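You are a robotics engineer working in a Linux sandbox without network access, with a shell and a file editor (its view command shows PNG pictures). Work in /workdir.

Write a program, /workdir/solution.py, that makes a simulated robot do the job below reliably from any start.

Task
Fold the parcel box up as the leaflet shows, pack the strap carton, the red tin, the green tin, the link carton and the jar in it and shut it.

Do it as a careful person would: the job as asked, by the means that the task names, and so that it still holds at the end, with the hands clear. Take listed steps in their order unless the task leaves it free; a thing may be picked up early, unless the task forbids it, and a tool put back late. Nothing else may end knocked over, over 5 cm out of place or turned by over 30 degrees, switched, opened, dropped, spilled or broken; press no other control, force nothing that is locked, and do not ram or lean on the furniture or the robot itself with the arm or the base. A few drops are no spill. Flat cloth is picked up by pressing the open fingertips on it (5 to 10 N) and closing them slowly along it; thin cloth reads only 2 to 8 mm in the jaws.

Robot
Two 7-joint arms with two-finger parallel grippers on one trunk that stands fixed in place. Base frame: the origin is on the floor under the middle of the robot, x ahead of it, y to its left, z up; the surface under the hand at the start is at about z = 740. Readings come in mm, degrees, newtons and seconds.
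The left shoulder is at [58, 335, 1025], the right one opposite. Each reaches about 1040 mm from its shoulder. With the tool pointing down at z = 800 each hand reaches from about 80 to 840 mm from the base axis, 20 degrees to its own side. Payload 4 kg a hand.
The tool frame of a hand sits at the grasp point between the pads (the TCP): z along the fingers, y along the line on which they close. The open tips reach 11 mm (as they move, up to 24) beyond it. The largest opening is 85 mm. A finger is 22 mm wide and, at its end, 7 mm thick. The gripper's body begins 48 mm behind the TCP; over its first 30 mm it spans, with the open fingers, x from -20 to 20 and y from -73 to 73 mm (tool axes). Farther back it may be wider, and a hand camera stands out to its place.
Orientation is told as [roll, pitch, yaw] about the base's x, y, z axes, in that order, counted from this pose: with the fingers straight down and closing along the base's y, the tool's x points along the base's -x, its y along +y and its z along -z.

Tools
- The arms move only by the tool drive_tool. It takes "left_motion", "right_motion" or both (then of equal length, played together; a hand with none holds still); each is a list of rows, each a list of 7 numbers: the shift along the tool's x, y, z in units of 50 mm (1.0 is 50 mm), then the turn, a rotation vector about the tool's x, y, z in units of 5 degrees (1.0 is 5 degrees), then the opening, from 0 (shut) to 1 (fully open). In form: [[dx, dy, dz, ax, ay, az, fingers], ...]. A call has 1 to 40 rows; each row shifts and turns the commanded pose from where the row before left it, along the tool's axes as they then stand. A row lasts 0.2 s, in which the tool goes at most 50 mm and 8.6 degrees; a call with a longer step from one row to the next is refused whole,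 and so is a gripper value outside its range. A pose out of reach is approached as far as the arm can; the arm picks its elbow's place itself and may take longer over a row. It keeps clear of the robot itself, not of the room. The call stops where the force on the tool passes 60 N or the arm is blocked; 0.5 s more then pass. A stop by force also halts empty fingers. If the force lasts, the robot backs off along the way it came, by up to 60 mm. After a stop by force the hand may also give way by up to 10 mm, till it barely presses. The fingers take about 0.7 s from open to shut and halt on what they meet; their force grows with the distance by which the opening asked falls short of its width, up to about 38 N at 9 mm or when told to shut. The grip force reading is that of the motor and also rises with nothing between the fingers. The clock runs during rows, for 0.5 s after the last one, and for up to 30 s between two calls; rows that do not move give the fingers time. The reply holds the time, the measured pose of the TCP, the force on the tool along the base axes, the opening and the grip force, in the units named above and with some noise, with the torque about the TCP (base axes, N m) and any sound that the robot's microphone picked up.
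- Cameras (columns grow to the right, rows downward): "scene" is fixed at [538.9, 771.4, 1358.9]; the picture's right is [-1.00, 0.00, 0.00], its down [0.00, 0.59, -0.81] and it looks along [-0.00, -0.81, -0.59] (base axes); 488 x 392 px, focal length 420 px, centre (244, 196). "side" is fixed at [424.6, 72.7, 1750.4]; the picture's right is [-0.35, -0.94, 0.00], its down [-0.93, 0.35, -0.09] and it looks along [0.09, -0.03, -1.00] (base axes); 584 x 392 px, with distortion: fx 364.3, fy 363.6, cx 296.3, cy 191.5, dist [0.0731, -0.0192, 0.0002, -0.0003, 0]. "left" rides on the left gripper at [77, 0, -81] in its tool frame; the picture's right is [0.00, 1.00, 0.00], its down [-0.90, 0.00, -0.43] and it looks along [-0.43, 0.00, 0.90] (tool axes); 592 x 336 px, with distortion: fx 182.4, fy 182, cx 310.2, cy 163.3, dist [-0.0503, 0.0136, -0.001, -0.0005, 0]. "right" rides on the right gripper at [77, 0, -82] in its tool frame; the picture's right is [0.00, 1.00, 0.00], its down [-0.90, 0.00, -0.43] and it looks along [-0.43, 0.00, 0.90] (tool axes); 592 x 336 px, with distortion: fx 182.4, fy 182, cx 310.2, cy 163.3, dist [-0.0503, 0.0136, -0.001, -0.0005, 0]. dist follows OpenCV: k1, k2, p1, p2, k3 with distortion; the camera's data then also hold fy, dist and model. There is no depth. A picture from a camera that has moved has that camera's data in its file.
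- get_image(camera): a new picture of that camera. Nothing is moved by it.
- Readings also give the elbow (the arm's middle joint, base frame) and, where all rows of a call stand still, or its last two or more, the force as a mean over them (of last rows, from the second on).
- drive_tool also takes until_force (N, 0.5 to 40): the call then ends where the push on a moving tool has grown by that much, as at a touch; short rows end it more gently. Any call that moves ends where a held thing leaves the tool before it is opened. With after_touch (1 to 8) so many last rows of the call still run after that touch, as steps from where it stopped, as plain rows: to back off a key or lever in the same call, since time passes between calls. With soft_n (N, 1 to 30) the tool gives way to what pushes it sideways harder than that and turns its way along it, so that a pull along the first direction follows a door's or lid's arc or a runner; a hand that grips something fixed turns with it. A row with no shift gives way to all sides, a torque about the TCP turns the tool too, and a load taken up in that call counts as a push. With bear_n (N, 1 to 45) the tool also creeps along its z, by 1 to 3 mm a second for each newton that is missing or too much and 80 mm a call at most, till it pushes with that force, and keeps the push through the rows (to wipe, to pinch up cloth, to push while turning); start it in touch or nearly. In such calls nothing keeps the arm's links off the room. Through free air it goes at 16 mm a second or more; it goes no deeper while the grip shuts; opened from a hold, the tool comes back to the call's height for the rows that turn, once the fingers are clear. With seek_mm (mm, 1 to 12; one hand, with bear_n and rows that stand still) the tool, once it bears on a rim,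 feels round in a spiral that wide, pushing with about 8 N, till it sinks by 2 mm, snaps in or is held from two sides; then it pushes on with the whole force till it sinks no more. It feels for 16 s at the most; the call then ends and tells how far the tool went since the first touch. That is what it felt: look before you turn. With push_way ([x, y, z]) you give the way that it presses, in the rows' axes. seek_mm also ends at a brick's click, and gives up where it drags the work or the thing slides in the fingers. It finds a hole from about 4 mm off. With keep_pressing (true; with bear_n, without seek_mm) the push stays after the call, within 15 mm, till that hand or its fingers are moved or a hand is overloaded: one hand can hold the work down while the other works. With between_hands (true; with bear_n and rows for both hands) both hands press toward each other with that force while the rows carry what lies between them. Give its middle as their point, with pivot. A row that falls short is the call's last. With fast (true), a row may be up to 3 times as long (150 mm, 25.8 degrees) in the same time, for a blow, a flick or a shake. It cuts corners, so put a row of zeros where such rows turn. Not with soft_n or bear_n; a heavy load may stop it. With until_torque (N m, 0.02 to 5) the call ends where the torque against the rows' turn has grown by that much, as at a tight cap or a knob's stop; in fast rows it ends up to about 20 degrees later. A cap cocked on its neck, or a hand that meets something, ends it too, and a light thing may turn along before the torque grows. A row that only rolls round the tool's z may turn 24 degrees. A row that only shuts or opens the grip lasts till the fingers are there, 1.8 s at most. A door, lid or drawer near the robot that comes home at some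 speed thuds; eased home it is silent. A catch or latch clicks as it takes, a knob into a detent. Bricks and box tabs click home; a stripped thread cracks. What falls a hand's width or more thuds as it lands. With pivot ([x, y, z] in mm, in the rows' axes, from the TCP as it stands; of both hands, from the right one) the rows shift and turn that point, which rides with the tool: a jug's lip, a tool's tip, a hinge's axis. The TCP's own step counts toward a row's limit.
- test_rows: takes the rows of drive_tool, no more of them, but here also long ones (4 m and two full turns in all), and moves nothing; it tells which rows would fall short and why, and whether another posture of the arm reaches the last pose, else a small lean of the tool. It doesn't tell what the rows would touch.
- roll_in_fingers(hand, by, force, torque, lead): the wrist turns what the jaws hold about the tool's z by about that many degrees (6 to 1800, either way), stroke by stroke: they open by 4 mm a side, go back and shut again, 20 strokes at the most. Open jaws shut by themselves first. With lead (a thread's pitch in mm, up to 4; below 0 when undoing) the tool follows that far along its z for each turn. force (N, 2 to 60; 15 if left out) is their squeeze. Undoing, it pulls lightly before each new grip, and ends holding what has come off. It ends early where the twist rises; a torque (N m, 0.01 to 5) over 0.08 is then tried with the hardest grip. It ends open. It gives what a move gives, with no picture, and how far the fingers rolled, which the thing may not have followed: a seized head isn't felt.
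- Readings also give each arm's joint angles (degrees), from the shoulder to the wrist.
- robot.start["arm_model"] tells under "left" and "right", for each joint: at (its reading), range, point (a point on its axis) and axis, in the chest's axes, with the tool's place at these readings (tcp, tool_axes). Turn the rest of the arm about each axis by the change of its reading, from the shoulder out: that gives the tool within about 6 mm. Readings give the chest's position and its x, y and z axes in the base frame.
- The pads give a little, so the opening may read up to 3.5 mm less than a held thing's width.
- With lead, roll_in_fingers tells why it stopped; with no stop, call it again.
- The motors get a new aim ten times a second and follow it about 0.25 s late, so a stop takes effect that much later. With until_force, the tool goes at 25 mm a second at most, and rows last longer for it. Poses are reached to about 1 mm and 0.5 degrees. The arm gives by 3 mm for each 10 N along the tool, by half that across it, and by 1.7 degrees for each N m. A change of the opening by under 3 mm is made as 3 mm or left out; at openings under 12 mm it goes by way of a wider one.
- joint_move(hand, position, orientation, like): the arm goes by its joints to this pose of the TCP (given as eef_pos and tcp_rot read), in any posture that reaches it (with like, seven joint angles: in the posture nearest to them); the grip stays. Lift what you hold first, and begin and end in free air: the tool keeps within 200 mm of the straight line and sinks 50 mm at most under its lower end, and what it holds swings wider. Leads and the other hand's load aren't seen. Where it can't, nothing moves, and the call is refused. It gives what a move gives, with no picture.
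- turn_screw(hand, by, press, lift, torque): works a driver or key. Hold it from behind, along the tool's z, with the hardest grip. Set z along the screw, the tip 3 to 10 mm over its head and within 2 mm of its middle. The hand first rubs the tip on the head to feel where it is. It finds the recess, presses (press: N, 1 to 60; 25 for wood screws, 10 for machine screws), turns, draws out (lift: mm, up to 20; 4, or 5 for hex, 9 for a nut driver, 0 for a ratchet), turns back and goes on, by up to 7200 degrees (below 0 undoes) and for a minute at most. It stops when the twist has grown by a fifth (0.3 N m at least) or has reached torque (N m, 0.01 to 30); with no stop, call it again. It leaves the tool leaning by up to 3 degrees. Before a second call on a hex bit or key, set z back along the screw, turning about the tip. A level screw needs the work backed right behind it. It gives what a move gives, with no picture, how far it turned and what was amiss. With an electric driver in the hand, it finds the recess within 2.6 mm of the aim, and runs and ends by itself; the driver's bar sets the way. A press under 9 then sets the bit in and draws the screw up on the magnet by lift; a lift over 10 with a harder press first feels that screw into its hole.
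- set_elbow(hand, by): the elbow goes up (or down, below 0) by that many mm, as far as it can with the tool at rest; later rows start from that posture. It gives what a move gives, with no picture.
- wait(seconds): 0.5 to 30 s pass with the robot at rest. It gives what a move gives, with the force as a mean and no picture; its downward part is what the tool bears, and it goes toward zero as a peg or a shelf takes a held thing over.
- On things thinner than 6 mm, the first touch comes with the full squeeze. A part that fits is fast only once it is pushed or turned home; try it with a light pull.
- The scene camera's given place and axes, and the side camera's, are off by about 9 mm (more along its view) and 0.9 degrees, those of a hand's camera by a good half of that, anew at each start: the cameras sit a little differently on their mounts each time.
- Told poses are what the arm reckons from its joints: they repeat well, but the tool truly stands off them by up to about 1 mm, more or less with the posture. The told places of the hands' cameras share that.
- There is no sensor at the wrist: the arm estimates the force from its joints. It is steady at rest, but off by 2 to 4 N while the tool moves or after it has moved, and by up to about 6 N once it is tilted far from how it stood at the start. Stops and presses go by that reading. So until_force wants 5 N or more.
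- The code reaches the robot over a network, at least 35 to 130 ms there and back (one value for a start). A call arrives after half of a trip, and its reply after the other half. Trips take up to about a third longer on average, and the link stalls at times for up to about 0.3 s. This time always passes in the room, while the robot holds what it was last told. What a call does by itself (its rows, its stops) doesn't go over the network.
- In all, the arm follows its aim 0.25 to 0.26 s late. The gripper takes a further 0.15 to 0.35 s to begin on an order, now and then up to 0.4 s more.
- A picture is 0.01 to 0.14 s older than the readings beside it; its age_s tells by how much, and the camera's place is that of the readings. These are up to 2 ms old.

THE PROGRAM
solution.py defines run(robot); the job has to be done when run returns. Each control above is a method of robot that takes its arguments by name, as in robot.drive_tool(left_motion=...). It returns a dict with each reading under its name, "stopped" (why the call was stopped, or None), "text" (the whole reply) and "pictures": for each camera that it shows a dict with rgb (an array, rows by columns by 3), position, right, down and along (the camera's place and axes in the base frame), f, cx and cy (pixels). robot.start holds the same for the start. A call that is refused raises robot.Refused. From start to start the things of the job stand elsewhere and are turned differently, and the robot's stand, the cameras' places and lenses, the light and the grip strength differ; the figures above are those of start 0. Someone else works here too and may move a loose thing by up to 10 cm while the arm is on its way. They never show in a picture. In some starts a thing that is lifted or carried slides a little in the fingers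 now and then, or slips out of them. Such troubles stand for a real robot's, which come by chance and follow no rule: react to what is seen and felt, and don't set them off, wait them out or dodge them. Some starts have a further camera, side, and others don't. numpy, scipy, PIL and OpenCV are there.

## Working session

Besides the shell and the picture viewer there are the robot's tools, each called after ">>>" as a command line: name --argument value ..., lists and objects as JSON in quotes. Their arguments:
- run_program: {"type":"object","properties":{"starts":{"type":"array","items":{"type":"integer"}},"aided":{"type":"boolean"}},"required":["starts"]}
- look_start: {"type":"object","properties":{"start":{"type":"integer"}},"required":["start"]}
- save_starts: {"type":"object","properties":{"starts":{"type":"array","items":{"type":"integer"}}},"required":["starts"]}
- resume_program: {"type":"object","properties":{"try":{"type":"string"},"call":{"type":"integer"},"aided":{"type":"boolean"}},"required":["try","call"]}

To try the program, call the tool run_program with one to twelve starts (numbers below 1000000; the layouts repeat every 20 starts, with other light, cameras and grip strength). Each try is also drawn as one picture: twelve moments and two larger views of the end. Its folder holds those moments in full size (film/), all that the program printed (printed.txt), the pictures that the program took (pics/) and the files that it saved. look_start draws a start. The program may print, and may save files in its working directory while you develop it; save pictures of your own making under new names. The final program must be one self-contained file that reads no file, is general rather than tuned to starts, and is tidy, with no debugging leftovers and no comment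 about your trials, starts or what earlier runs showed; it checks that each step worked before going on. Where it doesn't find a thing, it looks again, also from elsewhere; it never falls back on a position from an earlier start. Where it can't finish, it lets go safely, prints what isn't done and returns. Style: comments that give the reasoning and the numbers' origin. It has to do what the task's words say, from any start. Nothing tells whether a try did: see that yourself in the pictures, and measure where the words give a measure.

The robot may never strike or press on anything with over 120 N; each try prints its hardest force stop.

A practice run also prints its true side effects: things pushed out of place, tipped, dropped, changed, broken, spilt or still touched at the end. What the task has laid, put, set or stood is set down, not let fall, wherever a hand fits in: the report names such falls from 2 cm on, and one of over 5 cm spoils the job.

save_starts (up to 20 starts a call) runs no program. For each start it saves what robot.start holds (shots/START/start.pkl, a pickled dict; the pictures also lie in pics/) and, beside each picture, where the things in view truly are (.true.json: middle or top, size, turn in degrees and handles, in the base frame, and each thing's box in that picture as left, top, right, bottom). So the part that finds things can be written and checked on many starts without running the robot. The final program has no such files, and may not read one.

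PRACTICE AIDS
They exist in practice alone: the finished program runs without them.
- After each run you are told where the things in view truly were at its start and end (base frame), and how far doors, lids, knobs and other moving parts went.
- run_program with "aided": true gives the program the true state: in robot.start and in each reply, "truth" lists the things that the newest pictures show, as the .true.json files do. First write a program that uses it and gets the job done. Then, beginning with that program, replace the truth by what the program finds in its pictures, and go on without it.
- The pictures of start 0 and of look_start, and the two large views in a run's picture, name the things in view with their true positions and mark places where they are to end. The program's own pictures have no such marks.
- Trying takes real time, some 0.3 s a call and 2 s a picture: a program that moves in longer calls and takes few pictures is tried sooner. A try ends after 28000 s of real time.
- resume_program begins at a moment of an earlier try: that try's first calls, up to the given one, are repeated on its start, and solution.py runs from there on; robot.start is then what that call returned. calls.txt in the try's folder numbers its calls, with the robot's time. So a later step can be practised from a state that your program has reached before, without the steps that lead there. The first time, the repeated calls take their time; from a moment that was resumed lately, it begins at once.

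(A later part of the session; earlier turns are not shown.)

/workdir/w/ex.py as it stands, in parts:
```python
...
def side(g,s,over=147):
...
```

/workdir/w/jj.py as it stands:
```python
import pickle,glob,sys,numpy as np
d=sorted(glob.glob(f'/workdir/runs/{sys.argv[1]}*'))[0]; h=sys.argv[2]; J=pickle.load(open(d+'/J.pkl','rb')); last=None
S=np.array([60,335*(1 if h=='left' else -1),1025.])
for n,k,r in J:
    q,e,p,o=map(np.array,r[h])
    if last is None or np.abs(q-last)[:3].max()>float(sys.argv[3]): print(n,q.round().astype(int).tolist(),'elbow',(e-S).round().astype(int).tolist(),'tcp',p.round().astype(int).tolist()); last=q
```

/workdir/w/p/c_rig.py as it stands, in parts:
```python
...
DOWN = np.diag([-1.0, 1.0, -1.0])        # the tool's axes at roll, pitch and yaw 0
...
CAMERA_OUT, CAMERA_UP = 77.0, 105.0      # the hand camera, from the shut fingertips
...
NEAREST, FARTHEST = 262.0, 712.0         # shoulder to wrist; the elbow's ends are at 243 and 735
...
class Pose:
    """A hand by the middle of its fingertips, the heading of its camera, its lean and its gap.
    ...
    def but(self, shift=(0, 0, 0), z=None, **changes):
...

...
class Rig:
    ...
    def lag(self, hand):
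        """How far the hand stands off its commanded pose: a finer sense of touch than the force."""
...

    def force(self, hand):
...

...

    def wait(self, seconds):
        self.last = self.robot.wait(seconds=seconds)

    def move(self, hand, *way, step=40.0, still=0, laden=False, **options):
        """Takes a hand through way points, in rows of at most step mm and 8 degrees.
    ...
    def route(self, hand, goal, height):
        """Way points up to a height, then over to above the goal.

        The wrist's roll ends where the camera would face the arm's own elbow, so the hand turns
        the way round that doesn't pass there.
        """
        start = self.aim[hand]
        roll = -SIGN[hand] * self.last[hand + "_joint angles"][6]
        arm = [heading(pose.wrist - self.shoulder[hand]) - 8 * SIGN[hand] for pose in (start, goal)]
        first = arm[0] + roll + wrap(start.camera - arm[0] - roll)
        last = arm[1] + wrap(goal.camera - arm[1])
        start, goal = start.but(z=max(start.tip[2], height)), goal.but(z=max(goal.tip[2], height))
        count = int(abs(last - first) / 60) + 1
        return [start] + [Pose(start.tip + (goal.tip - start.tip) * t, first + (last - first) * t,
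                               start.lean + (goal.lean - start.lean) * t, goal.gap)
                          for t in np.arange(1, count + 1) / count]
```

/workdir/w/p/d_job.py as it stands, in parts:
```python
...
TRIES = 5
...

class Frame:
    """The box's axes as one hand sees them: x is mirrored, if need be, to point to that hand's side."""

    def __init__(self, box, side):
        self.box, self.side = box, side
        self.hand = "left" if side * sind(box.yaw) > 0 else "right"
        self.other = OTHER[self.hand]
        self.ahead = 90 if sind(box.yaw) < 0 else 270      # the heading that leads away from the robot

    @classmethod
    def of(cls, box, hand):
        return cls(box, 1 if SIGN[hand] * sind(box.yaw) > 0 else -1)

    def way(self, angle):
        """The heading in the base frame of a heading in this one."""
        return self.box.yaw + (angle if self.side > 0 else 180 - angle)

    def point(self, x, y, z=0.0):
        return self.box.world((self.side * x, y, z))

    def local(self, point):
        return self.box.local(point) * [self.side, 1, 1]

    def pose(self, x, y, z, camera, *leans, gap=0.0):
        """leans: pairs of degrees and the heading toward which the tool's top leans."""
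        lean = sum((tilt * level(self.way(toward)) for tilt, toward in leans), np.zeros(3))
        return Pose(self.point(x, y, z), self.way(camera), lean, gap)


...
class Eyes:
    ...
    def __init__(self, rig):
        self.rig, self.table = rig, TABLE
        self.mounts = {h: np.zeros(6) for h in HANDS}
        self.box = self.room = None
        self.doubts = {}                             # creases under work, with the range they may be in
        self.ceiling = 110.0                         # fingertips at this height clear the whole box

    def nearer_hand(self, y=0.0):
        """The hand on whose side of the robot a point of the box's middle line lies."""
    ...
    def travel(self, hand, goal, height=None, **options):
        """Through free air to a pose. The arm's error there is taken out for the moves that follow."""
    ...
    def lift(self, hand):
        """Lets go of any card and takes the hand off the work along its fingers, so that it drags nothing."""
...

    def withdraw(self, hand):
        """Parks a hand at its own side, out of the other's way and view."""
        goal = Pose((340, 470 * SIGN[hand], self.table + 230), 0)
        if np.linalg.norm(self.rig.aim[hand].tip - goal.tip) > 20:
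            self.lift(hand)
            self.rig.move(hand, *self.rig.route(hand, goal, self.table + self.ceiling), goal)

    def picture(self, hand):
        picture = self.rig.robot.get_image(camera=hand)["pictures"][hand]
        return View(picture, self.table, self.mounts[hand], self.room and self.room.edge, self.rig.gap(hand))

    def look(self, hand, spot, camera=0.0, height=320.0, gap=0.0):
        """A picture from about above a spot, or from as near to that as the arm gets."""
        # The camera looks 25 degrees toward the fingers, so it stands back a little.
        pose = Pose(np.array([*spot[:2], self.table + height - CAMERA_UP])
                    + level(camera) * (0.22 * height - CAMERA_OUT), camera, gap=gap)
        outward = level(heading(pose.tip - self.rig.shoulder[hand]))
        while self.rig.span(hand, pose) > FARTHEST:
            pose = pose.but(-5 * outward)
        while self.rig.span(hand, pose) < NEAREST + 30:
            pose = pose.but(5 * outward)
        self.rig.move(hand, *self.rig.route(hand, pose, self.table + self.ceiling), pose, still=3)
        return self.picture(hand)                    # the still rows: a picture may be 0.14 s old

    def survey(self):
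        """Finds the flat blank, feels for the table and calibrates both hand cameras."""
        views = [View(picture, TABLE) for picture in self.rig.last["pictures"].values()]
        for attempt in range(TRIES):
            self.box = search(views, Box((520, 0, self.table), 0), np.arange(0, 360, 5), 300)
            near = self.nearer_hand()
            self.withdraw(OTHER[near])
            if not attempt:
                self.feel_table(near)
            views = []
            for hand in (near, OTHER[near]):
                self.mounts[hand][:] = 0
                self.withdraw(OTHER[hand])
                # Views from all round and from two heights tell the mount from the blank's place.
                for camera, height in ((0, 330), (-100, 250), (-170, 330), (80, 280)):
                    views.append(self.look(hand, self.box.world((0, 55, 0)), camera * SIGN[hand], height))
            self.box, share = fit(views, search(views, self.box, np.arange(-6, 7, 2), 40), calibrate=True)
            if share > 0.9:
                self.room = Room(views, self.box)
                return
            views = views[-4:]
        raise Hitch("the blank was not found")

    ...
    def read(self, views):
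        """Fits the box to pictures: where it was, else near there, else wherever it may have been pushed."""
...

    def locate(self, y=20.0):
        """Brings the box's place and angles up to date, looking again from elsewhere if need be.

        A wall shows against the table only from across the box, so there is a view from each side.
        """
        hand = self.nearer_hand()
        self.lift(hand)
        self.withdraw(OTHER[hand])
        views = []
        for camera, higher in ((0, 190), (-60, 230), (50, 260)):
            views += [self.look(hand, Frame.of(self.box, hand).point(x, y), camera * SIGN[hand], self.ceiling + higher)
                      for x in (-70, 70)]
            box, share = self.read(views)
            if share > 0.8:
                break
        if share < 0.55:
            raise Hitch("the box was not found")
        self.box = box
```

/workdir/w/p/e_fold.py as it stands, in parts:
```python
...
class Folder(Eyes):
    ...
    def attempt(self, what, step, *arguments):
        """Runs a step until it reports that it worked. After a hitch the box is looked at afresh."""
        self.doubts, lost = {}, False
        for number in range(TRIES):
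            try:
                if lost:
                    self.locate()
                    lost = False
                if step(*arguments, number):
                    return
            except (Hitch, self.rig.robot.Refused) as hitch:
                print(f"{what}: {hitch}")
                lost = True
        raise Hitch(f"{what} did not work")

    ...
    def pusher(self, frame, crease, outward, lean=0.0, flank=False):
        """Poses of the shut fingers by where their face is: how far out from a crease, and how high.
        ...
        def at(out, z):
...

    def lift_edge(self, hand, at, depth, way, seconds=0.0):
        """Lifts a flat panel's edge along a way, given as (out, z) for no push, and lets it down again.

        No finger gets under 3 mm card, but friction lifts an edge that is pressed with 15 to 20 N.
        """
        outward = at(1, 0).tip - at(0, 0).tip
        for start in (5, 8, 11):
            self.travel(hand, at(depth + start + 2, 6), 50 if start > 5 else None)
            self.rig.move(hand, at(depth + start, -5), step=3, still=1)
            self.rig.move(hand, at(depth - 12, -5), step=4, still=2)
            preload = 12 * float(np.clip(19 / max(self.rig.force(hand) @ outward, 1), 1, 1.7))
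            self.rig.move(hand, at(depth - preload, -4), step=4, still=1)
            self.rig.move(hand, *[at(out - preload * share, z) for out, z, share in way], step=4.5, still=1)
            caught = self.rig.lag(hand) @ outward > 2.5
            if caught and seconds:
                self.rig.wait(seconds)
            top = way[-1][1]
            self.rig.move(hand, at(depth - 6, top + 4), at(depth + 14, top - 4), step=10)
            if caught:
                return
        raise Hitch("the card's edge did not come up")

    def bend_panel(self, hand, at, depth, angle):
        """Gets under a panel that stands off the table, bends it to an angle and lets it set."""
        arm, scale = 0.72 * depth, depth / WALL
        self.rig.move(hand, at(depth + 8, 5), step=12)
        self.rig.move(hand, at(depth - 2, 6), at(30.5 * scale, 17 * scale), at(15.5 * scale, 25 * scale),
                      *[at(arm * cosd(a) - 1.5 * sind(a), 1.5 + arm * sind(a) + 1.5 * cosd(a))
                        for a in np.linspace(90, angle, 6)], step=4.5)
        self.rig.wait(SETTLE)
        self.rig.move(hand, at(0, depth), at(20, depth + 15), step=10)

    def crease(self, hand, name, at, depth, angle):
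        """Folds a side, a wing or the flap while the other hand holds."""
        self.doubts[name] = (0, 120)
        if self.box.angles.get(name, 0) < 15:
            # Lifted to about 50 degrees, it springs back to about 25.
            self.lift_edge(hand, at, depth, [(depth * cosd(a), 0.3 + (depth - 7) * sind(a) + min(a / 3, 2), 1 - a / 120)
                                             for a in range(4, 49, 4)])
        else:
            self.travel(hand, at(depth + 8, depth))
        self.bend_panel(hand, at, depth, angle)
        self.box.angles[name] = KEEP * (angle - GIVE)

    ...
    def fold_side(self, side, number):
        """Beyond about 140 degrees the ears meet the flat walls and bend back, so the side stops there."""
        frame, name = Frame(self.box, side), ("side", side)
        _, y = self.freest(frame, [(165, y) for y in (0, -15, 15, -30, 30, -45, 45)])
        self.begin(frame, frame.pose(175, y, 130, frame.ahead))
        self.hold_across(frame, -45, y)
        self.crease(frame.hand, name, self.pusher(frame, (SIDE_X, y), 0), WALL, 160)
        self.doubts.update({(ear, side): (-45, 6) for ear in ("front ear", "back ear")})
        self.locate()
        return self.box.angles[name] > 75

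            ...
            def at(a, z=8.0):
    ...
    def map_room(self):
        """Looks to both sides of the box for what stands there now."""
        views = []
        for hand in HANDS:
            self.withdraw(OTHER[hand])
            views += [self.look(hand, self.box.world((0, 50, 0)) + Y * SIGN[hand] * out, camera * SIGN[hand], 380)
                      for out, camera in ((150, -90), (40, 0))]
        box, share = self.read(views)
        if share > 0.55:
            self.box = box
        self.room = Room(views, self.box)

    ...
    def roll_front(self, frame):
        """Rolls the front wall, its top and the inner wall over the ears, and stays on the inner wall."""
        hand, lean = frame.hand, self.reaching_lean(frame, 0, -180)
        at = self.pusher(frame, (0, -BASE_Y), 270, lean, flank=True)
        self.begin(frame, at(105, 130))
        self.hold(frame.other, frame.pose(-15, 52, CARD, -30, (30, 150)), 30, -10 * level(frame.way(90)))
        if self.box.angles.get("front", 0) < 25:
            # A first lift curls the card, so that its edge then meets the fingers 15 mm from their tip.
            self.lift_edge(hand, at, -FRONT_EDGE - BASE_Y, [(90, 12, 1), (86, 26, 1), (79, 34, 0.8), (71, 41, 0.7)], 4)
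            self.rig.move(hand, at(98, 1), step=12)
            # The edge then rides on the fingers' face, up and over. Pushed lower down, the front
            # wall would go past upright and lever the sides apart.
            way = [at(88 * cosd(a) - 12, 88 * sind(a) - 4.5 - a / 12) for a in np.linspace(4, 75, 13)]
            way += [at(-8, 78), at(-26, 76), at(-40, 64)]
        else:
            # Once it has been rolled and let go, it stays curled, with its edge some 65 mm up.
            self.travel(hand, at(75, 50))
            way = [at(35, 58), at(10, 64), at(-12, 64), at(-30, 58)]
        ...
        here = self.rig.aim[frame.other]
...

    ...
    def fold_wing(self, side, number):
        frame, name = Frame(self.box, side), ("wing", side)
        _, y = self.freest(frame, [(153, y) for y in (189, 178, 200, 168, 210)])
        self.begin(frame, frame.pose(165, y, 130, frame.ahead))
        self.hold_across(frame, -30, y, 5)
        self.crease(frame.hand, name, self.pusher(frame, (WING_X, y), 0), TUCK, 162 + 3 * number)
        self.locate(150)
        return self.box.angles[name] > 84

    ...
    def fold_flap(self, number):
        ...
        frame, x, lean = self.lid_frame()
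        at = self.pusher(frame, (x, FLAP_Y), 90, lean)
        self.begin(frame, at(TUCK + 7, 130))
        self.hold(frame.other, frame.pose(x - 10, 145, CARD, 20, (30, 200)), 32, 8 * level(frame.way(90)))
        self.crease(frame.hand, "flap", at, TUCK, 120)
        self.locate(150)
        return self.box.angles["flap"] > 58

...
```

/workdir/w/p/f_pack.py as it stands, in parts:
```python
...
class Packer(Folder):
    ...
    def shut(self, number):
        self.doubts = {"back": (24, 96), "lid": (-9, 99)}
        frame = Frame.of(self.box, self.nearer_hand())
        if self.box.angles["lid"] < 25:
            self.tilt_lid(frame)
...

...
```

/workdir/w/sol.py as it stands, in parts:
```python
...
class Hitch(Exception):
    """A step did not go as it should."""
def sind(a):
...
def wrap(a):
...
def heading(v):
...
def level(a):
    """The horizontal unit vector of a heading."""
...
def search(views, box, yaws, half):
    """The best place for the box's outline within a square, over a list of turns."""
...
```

```bash
cd /workdir/w; cat > ed.py <<'E'
def sub(f,a,b,n=None):
    s=open('/workdir/w/p/'+f).read(); assert a in s,(f,a); open('/workdir/w/p/'+f,'w').write(s.replace(a,b))
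def block(f,a,z,new):
    s=open('/workdir/w/p/'+f).read(); i=s.index(a); j=s.index(z,i+1) if z else len(s); open('/workdir/w/p/'+f,'w').write(s[:i]+new+s[j:])
E
python3 - <<'E'
from ed import *
sub('c_rig.py','''    def wait(self, seconds):''','''    def in_reach(self, hand, pose):
        """The pose, moved level toward the shoulder or away from it if the elbow's range asks for that."""
        outward = level(heading(pose.wrist - self.shoulder[hand]))
        for _ in range(150):
            span = self.span(hand, pose)
            if NEAREST <= span <= FARTHEST:
                break
            pose = pose.but(np.sign(NEAREST - span) * 3 * outward)
        return pose

    def set_posture(self, hand):
        """Brings the elbow back over the line from shoulder to wrist, with the hand where it is.

        Left alone, the elbow drifts sideways, till it meets a wall or the first joint's end.
        """
        pose = self.aim[hand]
        arm = heading(pose.wrist - self.shoulder[hand])
        aside = (np.array(self.last[hand + "_elbow"]) - self.shoulder[hand]) @ level(arm + 90)
        if abs(aside) > 60 or abs(self.last[hand + "_joint angles"][0] + SIGN[hand] * arm) > 45:
            self.last = self.robot.joint_move(
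                hand=hand, position=pose.tcp.tolist(),
                orientation=Rotation.from_matrix(pose.axes @ DOWN).as_euler("xyz", degrees=True).tolist(),
                like=[-SIGN[hand] * arm, 15, 0, 105, 0, 60, -SIGN[hand] * wrap(pose.camera - arm)])
            self.aim[hand] = self.pose(hand)

    def wait(self, seconds):''')
block('c_rig.py','        return [start] + [Pose(start.tip',None,'''        return [self.in_reach(hand, Pose(start.tip + (goal.tip - start.tip) * t, first + (last - first) * t,
                                         start.lean + (goal.lean - start.lean) * t, goal.gap if t else start.gap))
                for t in np.linspace(0, 1, count + 1)]
''')
sub('c_rig.py','count = int(abs(last - first) / 60) + 1','count = int(max(abs(last - first) / 60, np.linalg.norm(goal.tip - start.tip) / 120)) + 1')
block('d_job.py','    def withdraw(','    def picture(','''    def withdraw(self, hand):
        """Parks a hand at its own side, out of the other's way and view."""
        goal = Pose((380, 440 * SIGN[hand], self.table + 220), 0)
        if np.linalg.norm(self.rig.aim[hand].tip - goal.tip) > 20:
            self.lift(hand)
            self.rig.move(hand, *self.rig.route(hand, goal, self.table + self.ceiling), goal)
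            self.rig.set_posture(hand)

''')
block('d_job.py','        outward = level(heading(pose.tip','        self.rig.move(hand, *self.rig.route(hand, pose','''        pose = self.rig.in_reach(hand, pose)
''')
sub('d_job.py',"def look(self, hand, spot, camera=0.0, height=320.0, gap=0.0):","def look(self, hand, spot, camera=0.0, height=320.0):")
sub('d_job.py',"CAMERA_OUT), camera, gap=gap)","CAMERA_OUT), camera)")
sub('d_job.py','''        for attempt in range(TRIES):
            self.box = search(''','''        for hand in HANDS:
            self.rig.set_posture(hand)
        for attempt in range(TRIES):
            self.box = search(''')
block('d_job.py','    def locate(',None,'''    def locate(self):
        """Brings the box's place and angles up to date, looking again from elsewhere if need be."""
        hand = self.nearer_hand()
        self.lift(hand)
        self.withdraw(OTHER[hand])
        views = []
        for turn, higher in ((0, 190), (-60, 230), (50, 260)):
            views += [self.look(hand, Frame.of(self.box, hand).point(x, y), (camera + turn) * SIGN[hand],
                                max(self.ceiling + CAMERA_UP, 110 + higher) + higher - 190)
                      for x, y, camera in self.outlooks]
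            box, share = self.read(views)
            if share > 0.8:
                break
        if share < 0.55:
            raise Hitch("the box was not found")
        self.box = box
''')
sub('d_job.py','max(self.ceiling + CAMERA_UP, 110 + higher) + higher - 190','self.ceiling + higher')
sub('d_job.py','''        self.ceiling = 110.0 ''','''        self.outlooks = across(20)                   # from where those creases show: x, y and camera heading
        self.ceiling = 110.0 ''')
sub('d_job.py','''class Frame:''','''def across(y):
    """A wall shows against the table only from across the box, so there is an outlook on each side."""
    return [(-70, y, 0), (70, y, 0)]


class Frame:''')
sub('e_fold.py','self.doubts, lost = {}, False','self.doubts, self.outlooks, lost = {}, across(20), False')
sub('e_fold.py','''        frame, name = Frame(self.box, side), ("wing", side)
''','''        frame, name = Frame(self.box, side), ("wing", side)
        self.outlooks = across(150)
''')
sub('e_fold.py','''        at = self.pusher(frame, (x, FLAP_Y), 90, lean)
''','''        at = self.pusher(frame, (x, FLAP_Y), 90, lean)
        self.outlooks = across(FLAP_Y + 60 * sind(self.box.yaw))     # the camera then stands over the crease
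''')
sub('e_fold.py','self.locate(150)','self.locate()')
sub('f_pack.py','''        self.doubts = {"back": (24, 96), "lid": (-9, 99)}
''','''        self.doubts = {"back": (24, 96), "lid": (-9, 99)}
        self.outlooks = [(-70, 20, 0), (200, 0, 90)]                 # only a slanting view shows a lid that is ajar
''')
block('e_fold.py','    def lift_edge(','    def bend_panel(','''    def lift_edge(self, hand, at, depth, way, number, seconds=0.0):
        """Lifts a flat panel's edge along a way, given as (out, z, share of the push), and lets it down again.

        No finger gets under 3 mm card, but friction lifts an edge that is pressed with 15 to 20 N.
        Tells whether the edge was still felt at the top.
        """
        outward, start = at(1, 0).tip - at(0, 0).tip, depth + 5 + 3 * (number % 3)
        self.travel(hand, at(start + 2, 6))
        self.rig.move(hand, at(start, -5), step=3, still=1)
        self.rig.move(hand, at(depth - 12, -5), step=4, still=2)
        preload = 12 * float(np.clip(19 / max(self.rig.force(hand) @ outward, 1), 1, 1.7))
        self.rig.move(hand, at(depth - preload, -4), step=4, still=1)
        self.rig.move(hand, *[at(out - preload * share, z) for out, z, share in way], step=4.5, still=1)
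        felt = self.rig.lag(hand) @ outward > 2.5
        if felt and seconds:
            self.rig.wait(seconds)
        top = way[-1][1]
        self.rig.move(hand, at(depth - 6, top + 4), at(depth + 14, top - 4), step=10)
        return felt

''')
sub('e_fold.py','def crease(self, hand, name, at, depth, angle):','def crease(self, hand, name, at, depth, angle, number):')
sub('e_fold.py','for a in range(4, 49, 4)])','for a in range(4, 49, 4)], number)')
sub('e_fold.py','WALL, 160)','WALL, 160, number)'); sub('e_fold.py','162 + 3 * number)','162 + 3 * number, number)'); sub('e_fold.py','TUCK, 120)','TUCK, 120, number)')
sub('e_fold.py','''            self.lift_edge(hand, at, -FRONT_EDGE - BASE_Y, [(90, 12, 1), (86, 26, 1), (79, 34, 0.8), (71, 41, 0.7)], 4)
''','''            curl = [(90, 12, 1), (86, 26, 1), (79, 34, 0.8), (71, 41, 0.7)]
            if not any(self.lift_edge(hand, at, -FRONT_EDGE - BASE_Y, curl, number, 4) for number in range(3)):
                raise Hitch("the card's edge did not come up")
''')
E
./mk 075_start25 17 "j.outlooks=across(20); tf=j.tuck_flap
    def tf2(fr): trace(j,fr,split=9,want=lambda p:p[2]<160,cams=('scene','side')); tf(fr); raise SystemExit
    j.tuck_flap=tf2; dv.HIDE[:]=['back ear','front ear','side','f','t','i']"
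```

```text
STEP 17 call 488 t=1132 shutting the lid []
```

>>> resume_program --try "runs/075_start25" --call 488 --aided true

```text
start 25: the program ran to its end; ended at 1231 s after 96 calls; force stops 0; side effects: none; picture: runs/077_start25/film.png
truly, at the start (base frame, mm): parcel box middle [444.0, -42.0, 741.0], turned -102.0 degrees; strap carton middle [380.0, 196.0, 749.0], turned -115.0 degrees; parcel box inside top [446.0, -42.0, 743.0], turned -102.0 degrees; red tin middle [611.0, 256.0, 752.0], turned -151.0 degrees; green tin middle [448.0, -223.0, 752.0], turned 117.0 degrees; link carton middle [684.0, -258.0, 749.0], turned -71.0 degrees; jar middle [435.0, -393.0, 754.0], turned 143.0 degrees; parcel box left side middle [471.0, 83.0, 741.0], turned to 0.0 degrees (shut 90.0, open 0.0); parcel box left front ear middle [380.0, 102.0, 741.0], turned to -0.0 degrees (shut 90.0, open 0.0); parcel box left back ear middle [559.0, 64.0, 741.0], turned to 0.0 degrees (shut 90.0, open 0.0); parcel box front wall middle [356.0, -23.0, 741.0], turned to -0.0 degrees (shut 90.0, open 0.0); parcel box right back ear middle [506.0, -186.0, 741.0], turned to 0.0 degrees (shut 90.0, open 0.0); parcel box right side middle [417.0, -167.0, 741.0], turned to 0.0 degrees (shut 90.0, open 0.0); parcel box wall top middle [331.0, -18.0, 741.0], turned to -0.0 degrees (shut 90.0, open 0.0); parcel box back wall middle [533.0, -61.0, 741.0], turned to -0.0 degrees (shut 90.0, open 0.0); parcel box inner wall middle [307.0, -13.0, 741.0], turned to -0.0 degrees (shut 90.0, open 0.0)
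truly, at the end (base frame, mm): parcel box middle [424.0, -4.0, 741.0], turned -91.0 degrees; strap carton middle [399.0, 35.0, 752.0], turned 90.0 degrees; parcel box inside top [425.0, -4.0, 743.0], turned -91.0 degrees; red tin middle [451.0, 47.0, 755.0], turned -136.0 degrees; green tin middle [448.0, -54.0, 755.0], turned 102.0 degrees; link carton middle [399.0, -55.0, 752.0], turned 0.0 degrees; jar middle [457.0, -3.0, 757.0], turned -112.0 degrees; parcel box lid flap middle [366.0, -3.0, 784.0], turned to 90.5 degrees (shut 90.0, open 0.0); parcel box lid middle [432.0, -4.0, 793.0], turned to 86.1 degrees (shut 90.0, open 0.0); parcel box wall top middle [358.0, -3.0, 785.0], turned to 89.6 degrees (shut 90.0, open 0.0); parcel box inner wall middle [361.0, -3.0, 764.0], turned to 89.4 degrees (shut 90.0, open 0.0); parcel box front wall middle [354.0, -3.0, 763.0], turned to 89.3 degrees (shut 90.0, open 0.0); parcel box left front ear middle [358.0, 77.0, 763.0], turned to 89.5 degrees (shut 90.0, open 0.0); parcel box right front ear middle [357.0, -83.0, 763.0], turned to 89.5 degrees (shut 90.0, open 0.0); parcel box left lid wing middle [428.0, 95.0, 778.0], turned to 101.5 degrees (shut 90.0, open 0.0); parcel box right lid wing middle [426.0, -105.0, 777.0], turned to 93.7 degrees (shut 90.0, open 0.0)
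truly, parts that move: parcel box left side turns from 90 (shut) to 0 (open) degrees: 0 at the start, 0 to 148 on the way, 89.3 at the end; parcel box left front ear turns from 90 (shut) to 0 (open) degrees: -0 at the start, -33.8 to 141.1 on the way, 89.5 at the end; parcel box left back ear turns from 90 (shut) to 0 (open) degrees: 0 at the start, -33.8 to 143.1 on the way, 86.1 at the end; parcel box front wall turns from 90 (shut) to 0 (open) degrees: -0 at the start, -0.1 to 91 on the way, 89.3 at the end; parcel box right back ear turns from 90 (shut) to 0 (open) degrees: 0 at the start, -28.1 to 144.6 on the way, 86.3 at the end; parcel box right side turns from 90 (shut) to 0 (open) degrees: 0 at the start, 0 to 146.6 on the way, 89.5 at the end; parcel box wall top turns from 90 (shut) to 0 (open) degrees: -0 at the start, -0 to 99 on the way, 89.6 at the end; parcel box back wall turns from 90 (shut) to 0 (open) degrees: -0 at the start, -0.2 to 50.2 on the way, 50.2 at the end
```

```bash
cd /workdir/w; ./lg 1 | cut -c1-220; python3 jj.py 077 right 25
```

```text
== /workdir/runs/077_start25
STEP 17 call 488 t=1132 shutting the lid []
  pic1 n504 share 0.97 box [422.8  -0.8] 270.3 err [1.2 0.2] -0.3 back=55 lid=29(35)
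  [-441.   -40.8  220. ] n508 | [1.2 0.2 1. ] -0.3 t0 back=50 lid=35 W-=102 W+=94
  [-330.7  -47.6  218.3] n511 | [1.2 0.2 1. ] -0.3 t0 back=50 lid=35 W-=102 W+=94
  [-220.3  -54.3  216.7] n514 | [1.2 0.2 1. ] -0.3 t0 back=50 lid=35 W-=102 W+=94
  [-110.  -61.  215.] n517 | [1.2 0.2 1. ] -0.3 t0 back=50 lid=35 W-=102 W+=94
  [-110.   -61.    51.3] n520 l[-111.1  -61.    50.4] F[ 0.6 -0.1  0.7] | [1.2 0.2 1. ] -0.3 t0 lid=35 W-=102
  [-110.   -61.    51.3] n523 l[-109.3  -61.2   51.8] F[-0.4 -0.6  1.1] | [1.2 0.2 1. ] -0.3 t0 lid=35 W-=102
  [-110.   -61.    38.9] n526 l[-108.6  -61.3   43.2] F[-1.8 -1.9 10.1] | [1.2 0.2 1. ] -0.3 t0 lid=35 W-=102
  [-110.   -61.    31.6] n529 l[-108.4  -61.1   42.9] F[-4.3 -4.5 28.1] | [1.2 0.2 1. ] -0.3 t0 lid=35 W-=102
  [ -0.  109.5 147. ] n532 l[-108.3  -61.    42.9] F[-4.  -4.3 28.1] | [1.2 0.2 2. ] -0.3 t0 lid=35 W-=102 W+=94
  [  0.   20.6 152.9] n535 l[-108.2  -60.8   42.9] F[-3.7 -3.9 27.9] | [2.2 0.2 1. ] -0.3 t0 lid=40 W-=102 W+=94
  [  0.  -16.5 144.7] n538 l[-108.1  -60.7   42.9] F[-3.3 -3.5 27.3] | [2.2 0.2 2. ] -0.3 t0 lid=45 W-=102 W+=94
  [ -0.  -36.8 125.1] n541 l[-108.6  -60.4   43. ] F[-3.4 -3.7 27.9] r[  0.4 -37.  125.9] F[-0.2  0.1  1.7] g85.1 | [2.2 0.2 2. ] -0.3 t0 lid=52 W-=102 W+=94
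  [ -0.  -40.1 105.2] n544 l[-108.5  -60.4   43. ] F[-3.3 -3.7 27.6] r[  0.5 -40.5 106.1] F[-1.6  0.5  0.5] g85.1 | [2.2 0.2 1. ] -0.3 t0 lid=56 W-=102 W+=94
  [  0.  -38.7  86.8] n547 l[-108.5  -60.3   43. ] F[-3.3 -3.4 27.6] r[  1.  -39.2  87.9] F[-1.6 -0.1  1.6] g85.1 | [2.2 0.2 1. ] -0.3 t0 lid=60 W-=102
  [  0.  -34.3  73.6] n550 l[-108.5  -60.2   43. ] F[-3.2 -3.3 27.5] r[  0.4 -34.7  75.1] F[-1.7 -0.8  2.4] g85.1 | [2.2 0.2 1. ] -0.3 t0 lid=64 W-=102
  [  0.  -31.5  72. ] n553 l[-108.4  -60.2   43. ] F[-3.2 -3.2 27.4] r[  0.8 -31.4  73.4] F[-1.2 -1.5  1.1] g75.6 | [2.2 0.2 1. ] -0.3 t0 lid=66 W-=102
  [ -0.  -26.5  72. ] n556 l[-108.4  -60.1   43. ] F[-3.1 -3.1 27.4] r[  0.7 -26.   73.8] F[-0.9 -0.6  0.8] g64.4 | [2.2 0.2 1. ] -0.3 t0 lid=66 W-=102 W+=94
  [  0. -23.  72.] n559 l[-108.4  -60.    43. ] F[-3.1 -3.1 27.4] r[  0.6 -22.7  74. ] F[-0.2  0.1  0.3] g55.6 | [2.2 0.2 1. ] -0.3 t0 lid=66 W-=102 W+=94
  [  0. -23.  66.] n562 l[-108.3  -60.    43. ] F[-3.  -2.9 27.2] r[  0.4 -23.4  69.2] F[ 1.2 -1.7  5.7] g56.0 | [2.2 0.2 1. ] -0.3 t0 lid=72 W-=102
  [  0.  -23.5  60. ] n565 l[-108.3  -59.9   43. ] F[-2.9 -2.7 27.1] r[  0.8 -24.7  61.5] F[-0.1 -2.8  3.5] g59.9 | [2.2 1.2 1. ] -0.3 t0 lid=82 W-=102
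  [ -0.  -25.5  55. ] n568 l[-107.8  -59.8   42.9] F[-2.8 -2.7 27.2] r[  0.7 -25.1  57.2] F[-0.1  0.4  3.5] g63.2 | [2.2 1.2 1. ] -0.3 t0 lid=83 W-=102
  [  0.  -31.5  53. ] n571 l[-107.7  -59.8   42.9] F[-2.7 -2.6 27.1] r[  0.9 -31.9  55.2] F[0.1 1.5 3.7] g76.0 | [2.2 1.2 1. ] -0.3 t0 lid=84 W-=102
  [ -0.  -34.5  53. ] n574 l[-107.7  -59.7   42.9] F[-2.7 -2.6 27. ] r[  1.  -35.   54.3] F[-0.3 -0.5  2.3] g80.8 | [3.2 1.2 1. ] -0.3 t0 lid=86 W-=102
  [ -0.  -34.5 110. ] n577 l[-107.7  -59.6   42.9] F[-2.5 -2.5 27. ] r[  0.6 -34.6 110.8] F[-0.7 -0.3 -2.4] g80.8 | [3.2 1.2 2. ] -1.3 t0 lid=86 W-=102
  [-113.1  -59.6   56.9] n580 l[-111.9  -59.9   57.4] F[ 0.7 -0.9 -0.7] r[  0.6 -34.6 110.8] F[-0.5 -0.2 -2.2] g80.8 | [3.2 1.2 1. ] -1.3 t0 lid=86 W-=102
  [-117.3  -60.    71.4] n583 l[-116.4  -60.    71.7] F[-0.6 -0.7 -0.8] r[  0.6 -34.6 110.7] F[-0.5 -0.2 -2.2] g80.8 | [3.2 1.2 1. ] -1.3 t0 lid=86 W-=102
489 [15, 33, -47, 86, 24, 72, -65] elbow [217, 57, 356] tcp [397, -2, 979]
490 [24, 60, -38, 28, 32, 98, -40] elbow [332, 146, 217] tcp [623, 17, 978]
503 [-3, 12, -26, 90, 5, 78, -113] elbow [86, -5, 412] tcp [426, -213, 1065]
505 [24, 42, -24, 62, 16, 78, -135] elbow [260, 112, 313] tcp [532, -1, 967]
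```

```bash
cd /workdir/w && wc -l p/*.py && cat p/a_model.py p/c_rig.py
```

```text
  147 p/a_model.py
  229 p/b_vision.py
  160 p/c_rig.py
   94 p/c_things.py
  197 p/d_job.py
  403 p/e_fold.py
  256 p/f_pack.py
 1486 total
"""Fold the parcel box, pack the five things and shut the lid.

One hand holds the light card down while the other bends a panel with its shut fingertips.
The hand cameras are calibrated on the flat blank; after that a model of the card, fitted to
its outline against the table, tells where the box is and how far each crease stands.
Units: mm, degrees, newtons.
"""
import re

import cv2
import numpy as np
from scipy.ndimage import map_coordinates
from scipy.spatial.transform import Rotation

X, Y, Z = np.eye(3)
HANDS = ("left", "right")
OTHER = {"left": "right", "right": "left"}
SIGN = {"left": 1, "right": -1}          # the sign of y on a hand's own side


class Hitch(Exception):
    """A step did not go as it should."""


def sind(a):
    return np.sin(np.radians(a))


def cosd(a):
    return np.cos(np.radians(a))


def wrap(a):
    return (a + 180.0) % 360.0 - 180.0


def heading(v):
    return float(np.degrees(np.arctan2(v[1], v[0])))


def level(a):
    """The horizontal unit vector of a heading."""
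    return np.array([cosd(a), sind(a), 0.0])


def turned(axis, a):
    return Rotation.from_rotvec(np.radians(a) * np.asarray(axis, float)).as_matrix()


# ---------------------------------------------------------------------------------------------
# The card. Box frame: origin under the middle of the base, x along the long side, y toward the
# lid. The figures are the blank's cutting pattern, as measured in hand camera pictures.
# ---------------------------------------------------------------------------------------------
CARD = 3.0                               # thickness; the creases lie at half of it
WALL = 43.0                              # from crease to edge or crease, for all four walls
SIDE_X, EAR_Y, BASE_Y = 106.5, 65.7, 69.0
WING_X, FLAP_Y, TUCK = 102.0, 240.0, 35.0    # TUCK: the depth of the wings and the flap
LID = FLAP_Y - BASE_Y - WALL
FRONT_EDGE = -159.7


def _pattern():
    """name: (parent, a point of its crease, the way from the crease to its edge, outline)."""
    def whole(half):
        return half + [(-x, y) for x, y in half[::-1]]
    cut = {
        "base": (None, (0, 0), (0, 1), whole([(SIDE_X, -BASE_Y), (SIDE_X, BASE_Y)])),
        "front": ("base", (0, -BASE_Y), (0, -1), whole([(108, -112), (108, -BASE_Y)])),
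        "top": ("front", (0, -112), (0, -1), whole([(104, -119), (104, -112)])),
        "inner": ("top", (0, -119), (0, -1), whole([(100.7, FRONT_EDGE), (103.7, -119)])),
        "back": ("base", (0, BASE_Y), (0, 1), whole([(SIDE_X, BASE_Y), (SIDE_X, 112)])),
        "lid": ("back", (0, 112), (0, 1), whole([(WING_X, 112), (WING_X, FLAP_Y)])),
        "flap": ("lid", (0, FLAP_Y), (0, 1), whole([(96.5, FLAP_Y), (85.5, 275.3)])),
    }
    for s in (-1, 1):
        for name, parent, crease, way, outline in (
            ("side", "base", (SIDE_X, 0), (1, 0), [(SIDE_X, -66), (149.5, -66), (149.5, 66), (SIDE_X, 66)]),
            ("front ear", ("side", s), (0, -EAR_Y), (0, -1),
             [(110, -66), (147.7, -66), (147.7, -100.5), (138, -120.8), (110, -120.8)]),
            ("back ear", ("side", s), (0, EAR_Y), (0, 1),
             [(110, 66), (147.7, 66), (147.7, 97), (137.5, 116.5), (110, 116.5)]),
            ("wing", "lid", (WING_X, 0), (1, 0),
             [(WING_X, 119), (108, 120.2), (113.8, 123.4), (123.3, 132.8), (130.5, 143.5), (137, 158),
              (137, 221), (WING_X, 235)]),
            ("tab", "inner", (0, 0), (0, -1), [(41, FRONT_EDGE), (76, FRONT_EDGE), (76, -162.7), (41, -162.7)]),
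        ):
            cut[name, s] = (parent, (s * crease[0], crease[1]), (s * way[0], way[1]),
                            [(s * x, y) for x, y in outline])
    return cut


PATTERN = _pattern()


def _rim():
    """Points every 5 mm along all outlines: their panel, place and the edge's direction."""
    panel, place, along = [], [], []
    for i, (_, _, _, outline) in enumerate(PATTERN.values()):
        for a, b in zip(np.array(outline, float), np.roll(outline, -1, 0)):
            length = np.linalg.norm(b - a)
            for t in np.arange(3.5, length - 3, 5.0):
                panel.append(i)
                place.append([*(a + (b - a) * t / length), 0])
                along.append([*(b - a) / length, 0])
    return np.array(panel), np.array(place), np.array(along)


RIM_PANEL, RIM_PLACE, RIM_ALONG = _rim()


class Box:
    """Where the card lies, and the angle of each crease (0 is flat, 90 is square)."""

    def __init__(self, origin, yaw, angles=()):
        self.origin, self.yaw, self.angles = np.array(origin, float), float(yaw), dict(angles)

    def but(self, angles=(), shift=(0, 0), turn=0.0):
        return Box(self.origin + [*shift[:2], 0], self.yaw + turn, {**self.angles, **dict(angles)})

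    def world(self, point):
        return self.origin + np.asarray(point, float) @ turned(Z, self.yaw).T

    def local(self, point):
        return (np.asarray(point, float) - self.origin) @ turned(Z, self.yaw)

    def panels(self):
        """For each panel the turn and shift that take its flat place to its true one."""
        placed = {None: (turned(Z, self.yaw), self.origin)}
        for name, (parent, crease, way, _) in PATTERN.items():
            R, t = placed[parent]
            # The three creases of the rolled front spring back about alike, so one angle serves them.
            if angle := self.angles.get("front" if name in ("top", "inner") else name):
                fold = turned((way[1], -way[0], 0), angle)
                pivot = np.array([*crease, CARD / 2])
                R, t = R @ fold, t + R @ (pivot - fold @ pivot)
            placed[name] = (R, t)
        return [placed[name] for name in PATTERN]

    def solids(self):
        """The corners of each panel, on both of its faces."""
        return [np.array([(x, y, z) for x, y in outline for z in (0, CARD)]) @ R.T + t
                for (R, t), (_, _, _, outline) in zip(self.panels(), PATTERN.values())]

    def carry(self, panel, flat, shift=1):
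        """Points of the flat blank, each on its panel, in the base frame (directions: shift=0)."""
        R, t = (np.array(part) for part in zip(*self.panels()))
        return np.einsum("nij,nj->ni", R[panel], flat) + shift * t[panel]


# ---------------------------------------------------------------------------------------------
# The arms.
# ---------------------------------------------------------------------------------------------
DOWN = np.diag([-1.0, 1.0, -1.0])        # the tool's axes at roll, pitch and yaw 0
STROKE = 85.3                            # the jaws' largest opening
CAMERA_OUT, CAMERA_UP = 77.0, 105.0      # the hand camera, from the shut fingertips
WRIST = 309.5                            # from the TCP back to the wrist, by the arm model
NEAREST, FARTHEST = 262.0, 712.0         # shoulder to wrist; the elbow's ends are at 243 and 735


def tip_length(gap):
    """How far the fingertips lie beyond the TCP: they swing on links, from 24 mm shut to 11 open."""
    return 24.1 - 0.535 * (65.9 - np.sqrt(66.6 ** 2 - (9.6 + gap / 2) ** 2))


class Pose:
    """A hand by the middle of its fingertips, the heading of its camera, its lean and its gap.

    lean is a horizontal vector: the way in which the tool's top leans, and by how many degrees.
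    """

    def __init__(self, tip, camera, lean=(0, 0, 0), gap=0.0):
        self.tip, self.camera, self.gap = np.array(tip, float), float(camera), float(gap)
        self.lean = np.array([lean[0], lean[1], 0.0])
        self.axes = turned(np.cross(Z, self.lean), 1.0) @ turned(Z, camera + 180) @ DOWN
        self.tcp = self.tip - self.axes[:, 2] * tip_length(self.gap)

    @classmethod
    def of(cls, tcp, axes, gap):
        up = -axes[:, 2]
        lean = level(heading(up)) * np.degrees(np.arccos(np.clip(up[2], -1, 1)))
        camera = heading(turned(np.cross(Z, lean), -1.0) @ axes[:, 0])
        return cls(tcp - up * tip_length(gap), camera, lean, gap)

    def but(self, shift=(0, 0, 0), z=None, **changes):
        tip = self.tip + shift
        if z is not None:
            tip[2] = z
        return Pose(**{"tip": tip, "camera": self.camera, "lean": self.lean, "gap": self.gap, **changes})

    def opened(self, gap):
        """The same place of the hand, with another gap."""
        return Pose.of(self.tcp, self.axes, gap)

    @property
    def wrist(self):
        return self.tcp - self.axes[:, 2] * WRIST


class Rig:
    """Turns way points into rows. It keeps the commanded poses, since rows count from those."""

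    def __init__(self, robot):
        self.robot, self.last, self.clicks = robot, robot.start, 0
        chest, axes = np.array(self.last["chest position"]), np.array(self.last["chest axes"])
        self.shoulder = {h: chest + np.array(self.last["arm_model"][h]["point"][1]) @ axes for h in HANDS}
        self.aim = {h: self.pose(h, min(self.gap(h), STROKE)) for h in HANDS}

    def gap(self, hand):
        return max(float(self.last[hand + "_finger_gap"]), 0.0)

    def pose(self, hand, gap=None):
        """The measured pose, with the tips where they are at the given gap (else the one asked)."""
        axes = Rotation.from_euler("xyz", self.last[hand + "_tcp_rot"], degrees=True).as_matrix() @ DOWN
        return Pose.of(np.array(self.last[hand + "_eef_pos"], float), axes, self.aim[hand].gap if gap is None else gap)

    def lag(self, hand):
        """How far the hand stands off its commanded pose: a finer sense of touch than the force."""
        return self.pose(hand).tip - self.aim[hand].tip

    def force(self, hand):
        return np.array(self.last.get(hand + "_mean force", self.last[hand + "_ft_force"]), float)

    def span(self, hand, pose):
        return float(np.linalg.norm(pose.wrist - self.shoulder[hand]))

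    def in_reach(self, hand, pose):
        """The pose, moved level toward the shoulder or away from it if the elbow's range asks for that."""
        outward = level(heading(pose.wrist - self.shoulder[hand]))
        for _ in range(150):
            span = self.span(hand, pose)
            if NEAREST <= span <= FARTHEST:
                break
            pose = pose.but(np.sign(NEAREST - span) * 3 * outward)
        return pose

    def set_posture(self, hand):
        """Brings the elbow back over the line from shoulder to wrist, with the hand where it is.

        Left alone, the elbow drifts sideways, till it meets a wall or the first joint's end.
        """
        pose = self.aim[hand]
        arm = heading(pose.wrist - self.shoulder[hand])
        aside = (np.array(self.last[hand + "_elbow"]) - self.shoulder[hand]) @ level(arm + 90)
        if abs(aside) > 60 or abs(self.last[hand + "_joint angles"][0] + SIGN[hand] * arm) > 45:
            self.last = self.robot.joint_move(
                hand=hand, position=pose.tcp.tolist(),
                orientation=Rotation.from_matrix(pose.axes @ DOWN).as_euler("xyz", degrees=True).tolist(),
                like=[-SIGN[hand] * arm, 15, 0, 105, 0, 60, -SIGN[hand] * wrap(pose.camera - arm)])
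            self.aim[hand] = self.pose(hand)

    def wait(self, seconds):
        self.last = self.robot.wait(seconds=seconds)

    def move(self, hand, *way, step=40.0, still=0, laden=False, **options):
        """Takes a hand through way points, in rows of at most step mm and 8 degrees.

        A stop or a pose out of reach raises Hitch, except for a stop that the options ask for.
        """
        rows, ends, now = [], [], self.aim[hand]
        for goal in way:
            turn = Rotation.from_matrix(now.axes.T @ goal.axes).as_rotvec(degrees=True)
            count = int(max(np.linalg.norm(goal.tcp - now.tcp) / step, np.linalg.norm(turn) / 8)) + 1
            for k in range(count):
                shift = (goal.tcp - now.tcp) @ now.axes @ turned(turn, k / count) / count
                rows.append([*map(float, shift / 50), *map(float, turn / count / 5),
                             float(np.clip(goal.gap / STROKE, 0, 1))])
            ends.append(len(rows))
            now = goal
        rows += [[0.0] * 6 + rows[-1][6:]] * still
        for first in range(0, len(rows), 40):
            part = rows[first:first + 40]
            self.last = self.robot.drive_tool(**{hand + "_motion": part}, **options)
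            text = self.last["text"]
            self.clicks += text.count("click")
            stop = self.last["stopped"] or ("out of reach" in text and "a pose is out of reach")
            if not stop:
                continue
            # The robot then counts on from where the hand is; so it does for the other, if it names it.
            row = min(int(found[1]), len(part)) if (found := re.search(r"stopped in row (\d+)", text)) else len(part)
            self.aim[hand] = self.pose(hand, part[row - 1][6] * STROKE)
            if OTHER[hand] + " hand" in stop:
                self.aim[OTHER[hand]] = self.pose(OTHER[hand])
            if "until_force" in options and "as much as was asked" in stop:
                return
            if laden or "left the tool" not in stop:
                raise Hitch(stop)
            # Card that had spread the fingers was taken for a load; the move just goes on.
            rest = [goal for goal, end in zip(way, ends) if end >= first + row] or way[-1:]
            return self.move(hand, *rest, step=step, still=still, **options)
        self.aim[hand] = now

    def route(self, hand, goal, height):
        """Way points up to a height, then over to above the goal.

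        The wrist's roll ends where the camera would face the arm's own elbow, so the hand turns
        the way round that doesn't pass there.
        """
        start = self.aim[hand]
        roll = -SIGN[hand] * self.last[hand + "_joint angles"][6]
        arm = [heading(pose.wrist - self.shoulder[hand]) - 8 * SIGN[hand] for pose in (start, goal)]
        first = arm[0] + roll + wrap(start.camera - arm[0] - roll)
        last = arm[1] + wrap(goal.camera - arm[1])
        start, goal = start.but(z=max(start.tip[2], height)), goal.but(z=max(goal.tip[2], height))
        count = int(max(abs(last - first) / 60, np.linalg.norm(goal.tip - start.tip) / 120)) + 1
        return [self.in_reach(hand, Pose(start.tip + (goal.tip - start.tip) * t, first + (last - first) * t,
                                         start.lean + (goal.lean - start.lean) * t, goal.gap if t else start.gap))
                for t in np.linspace(0, 1, count + 1)]
```

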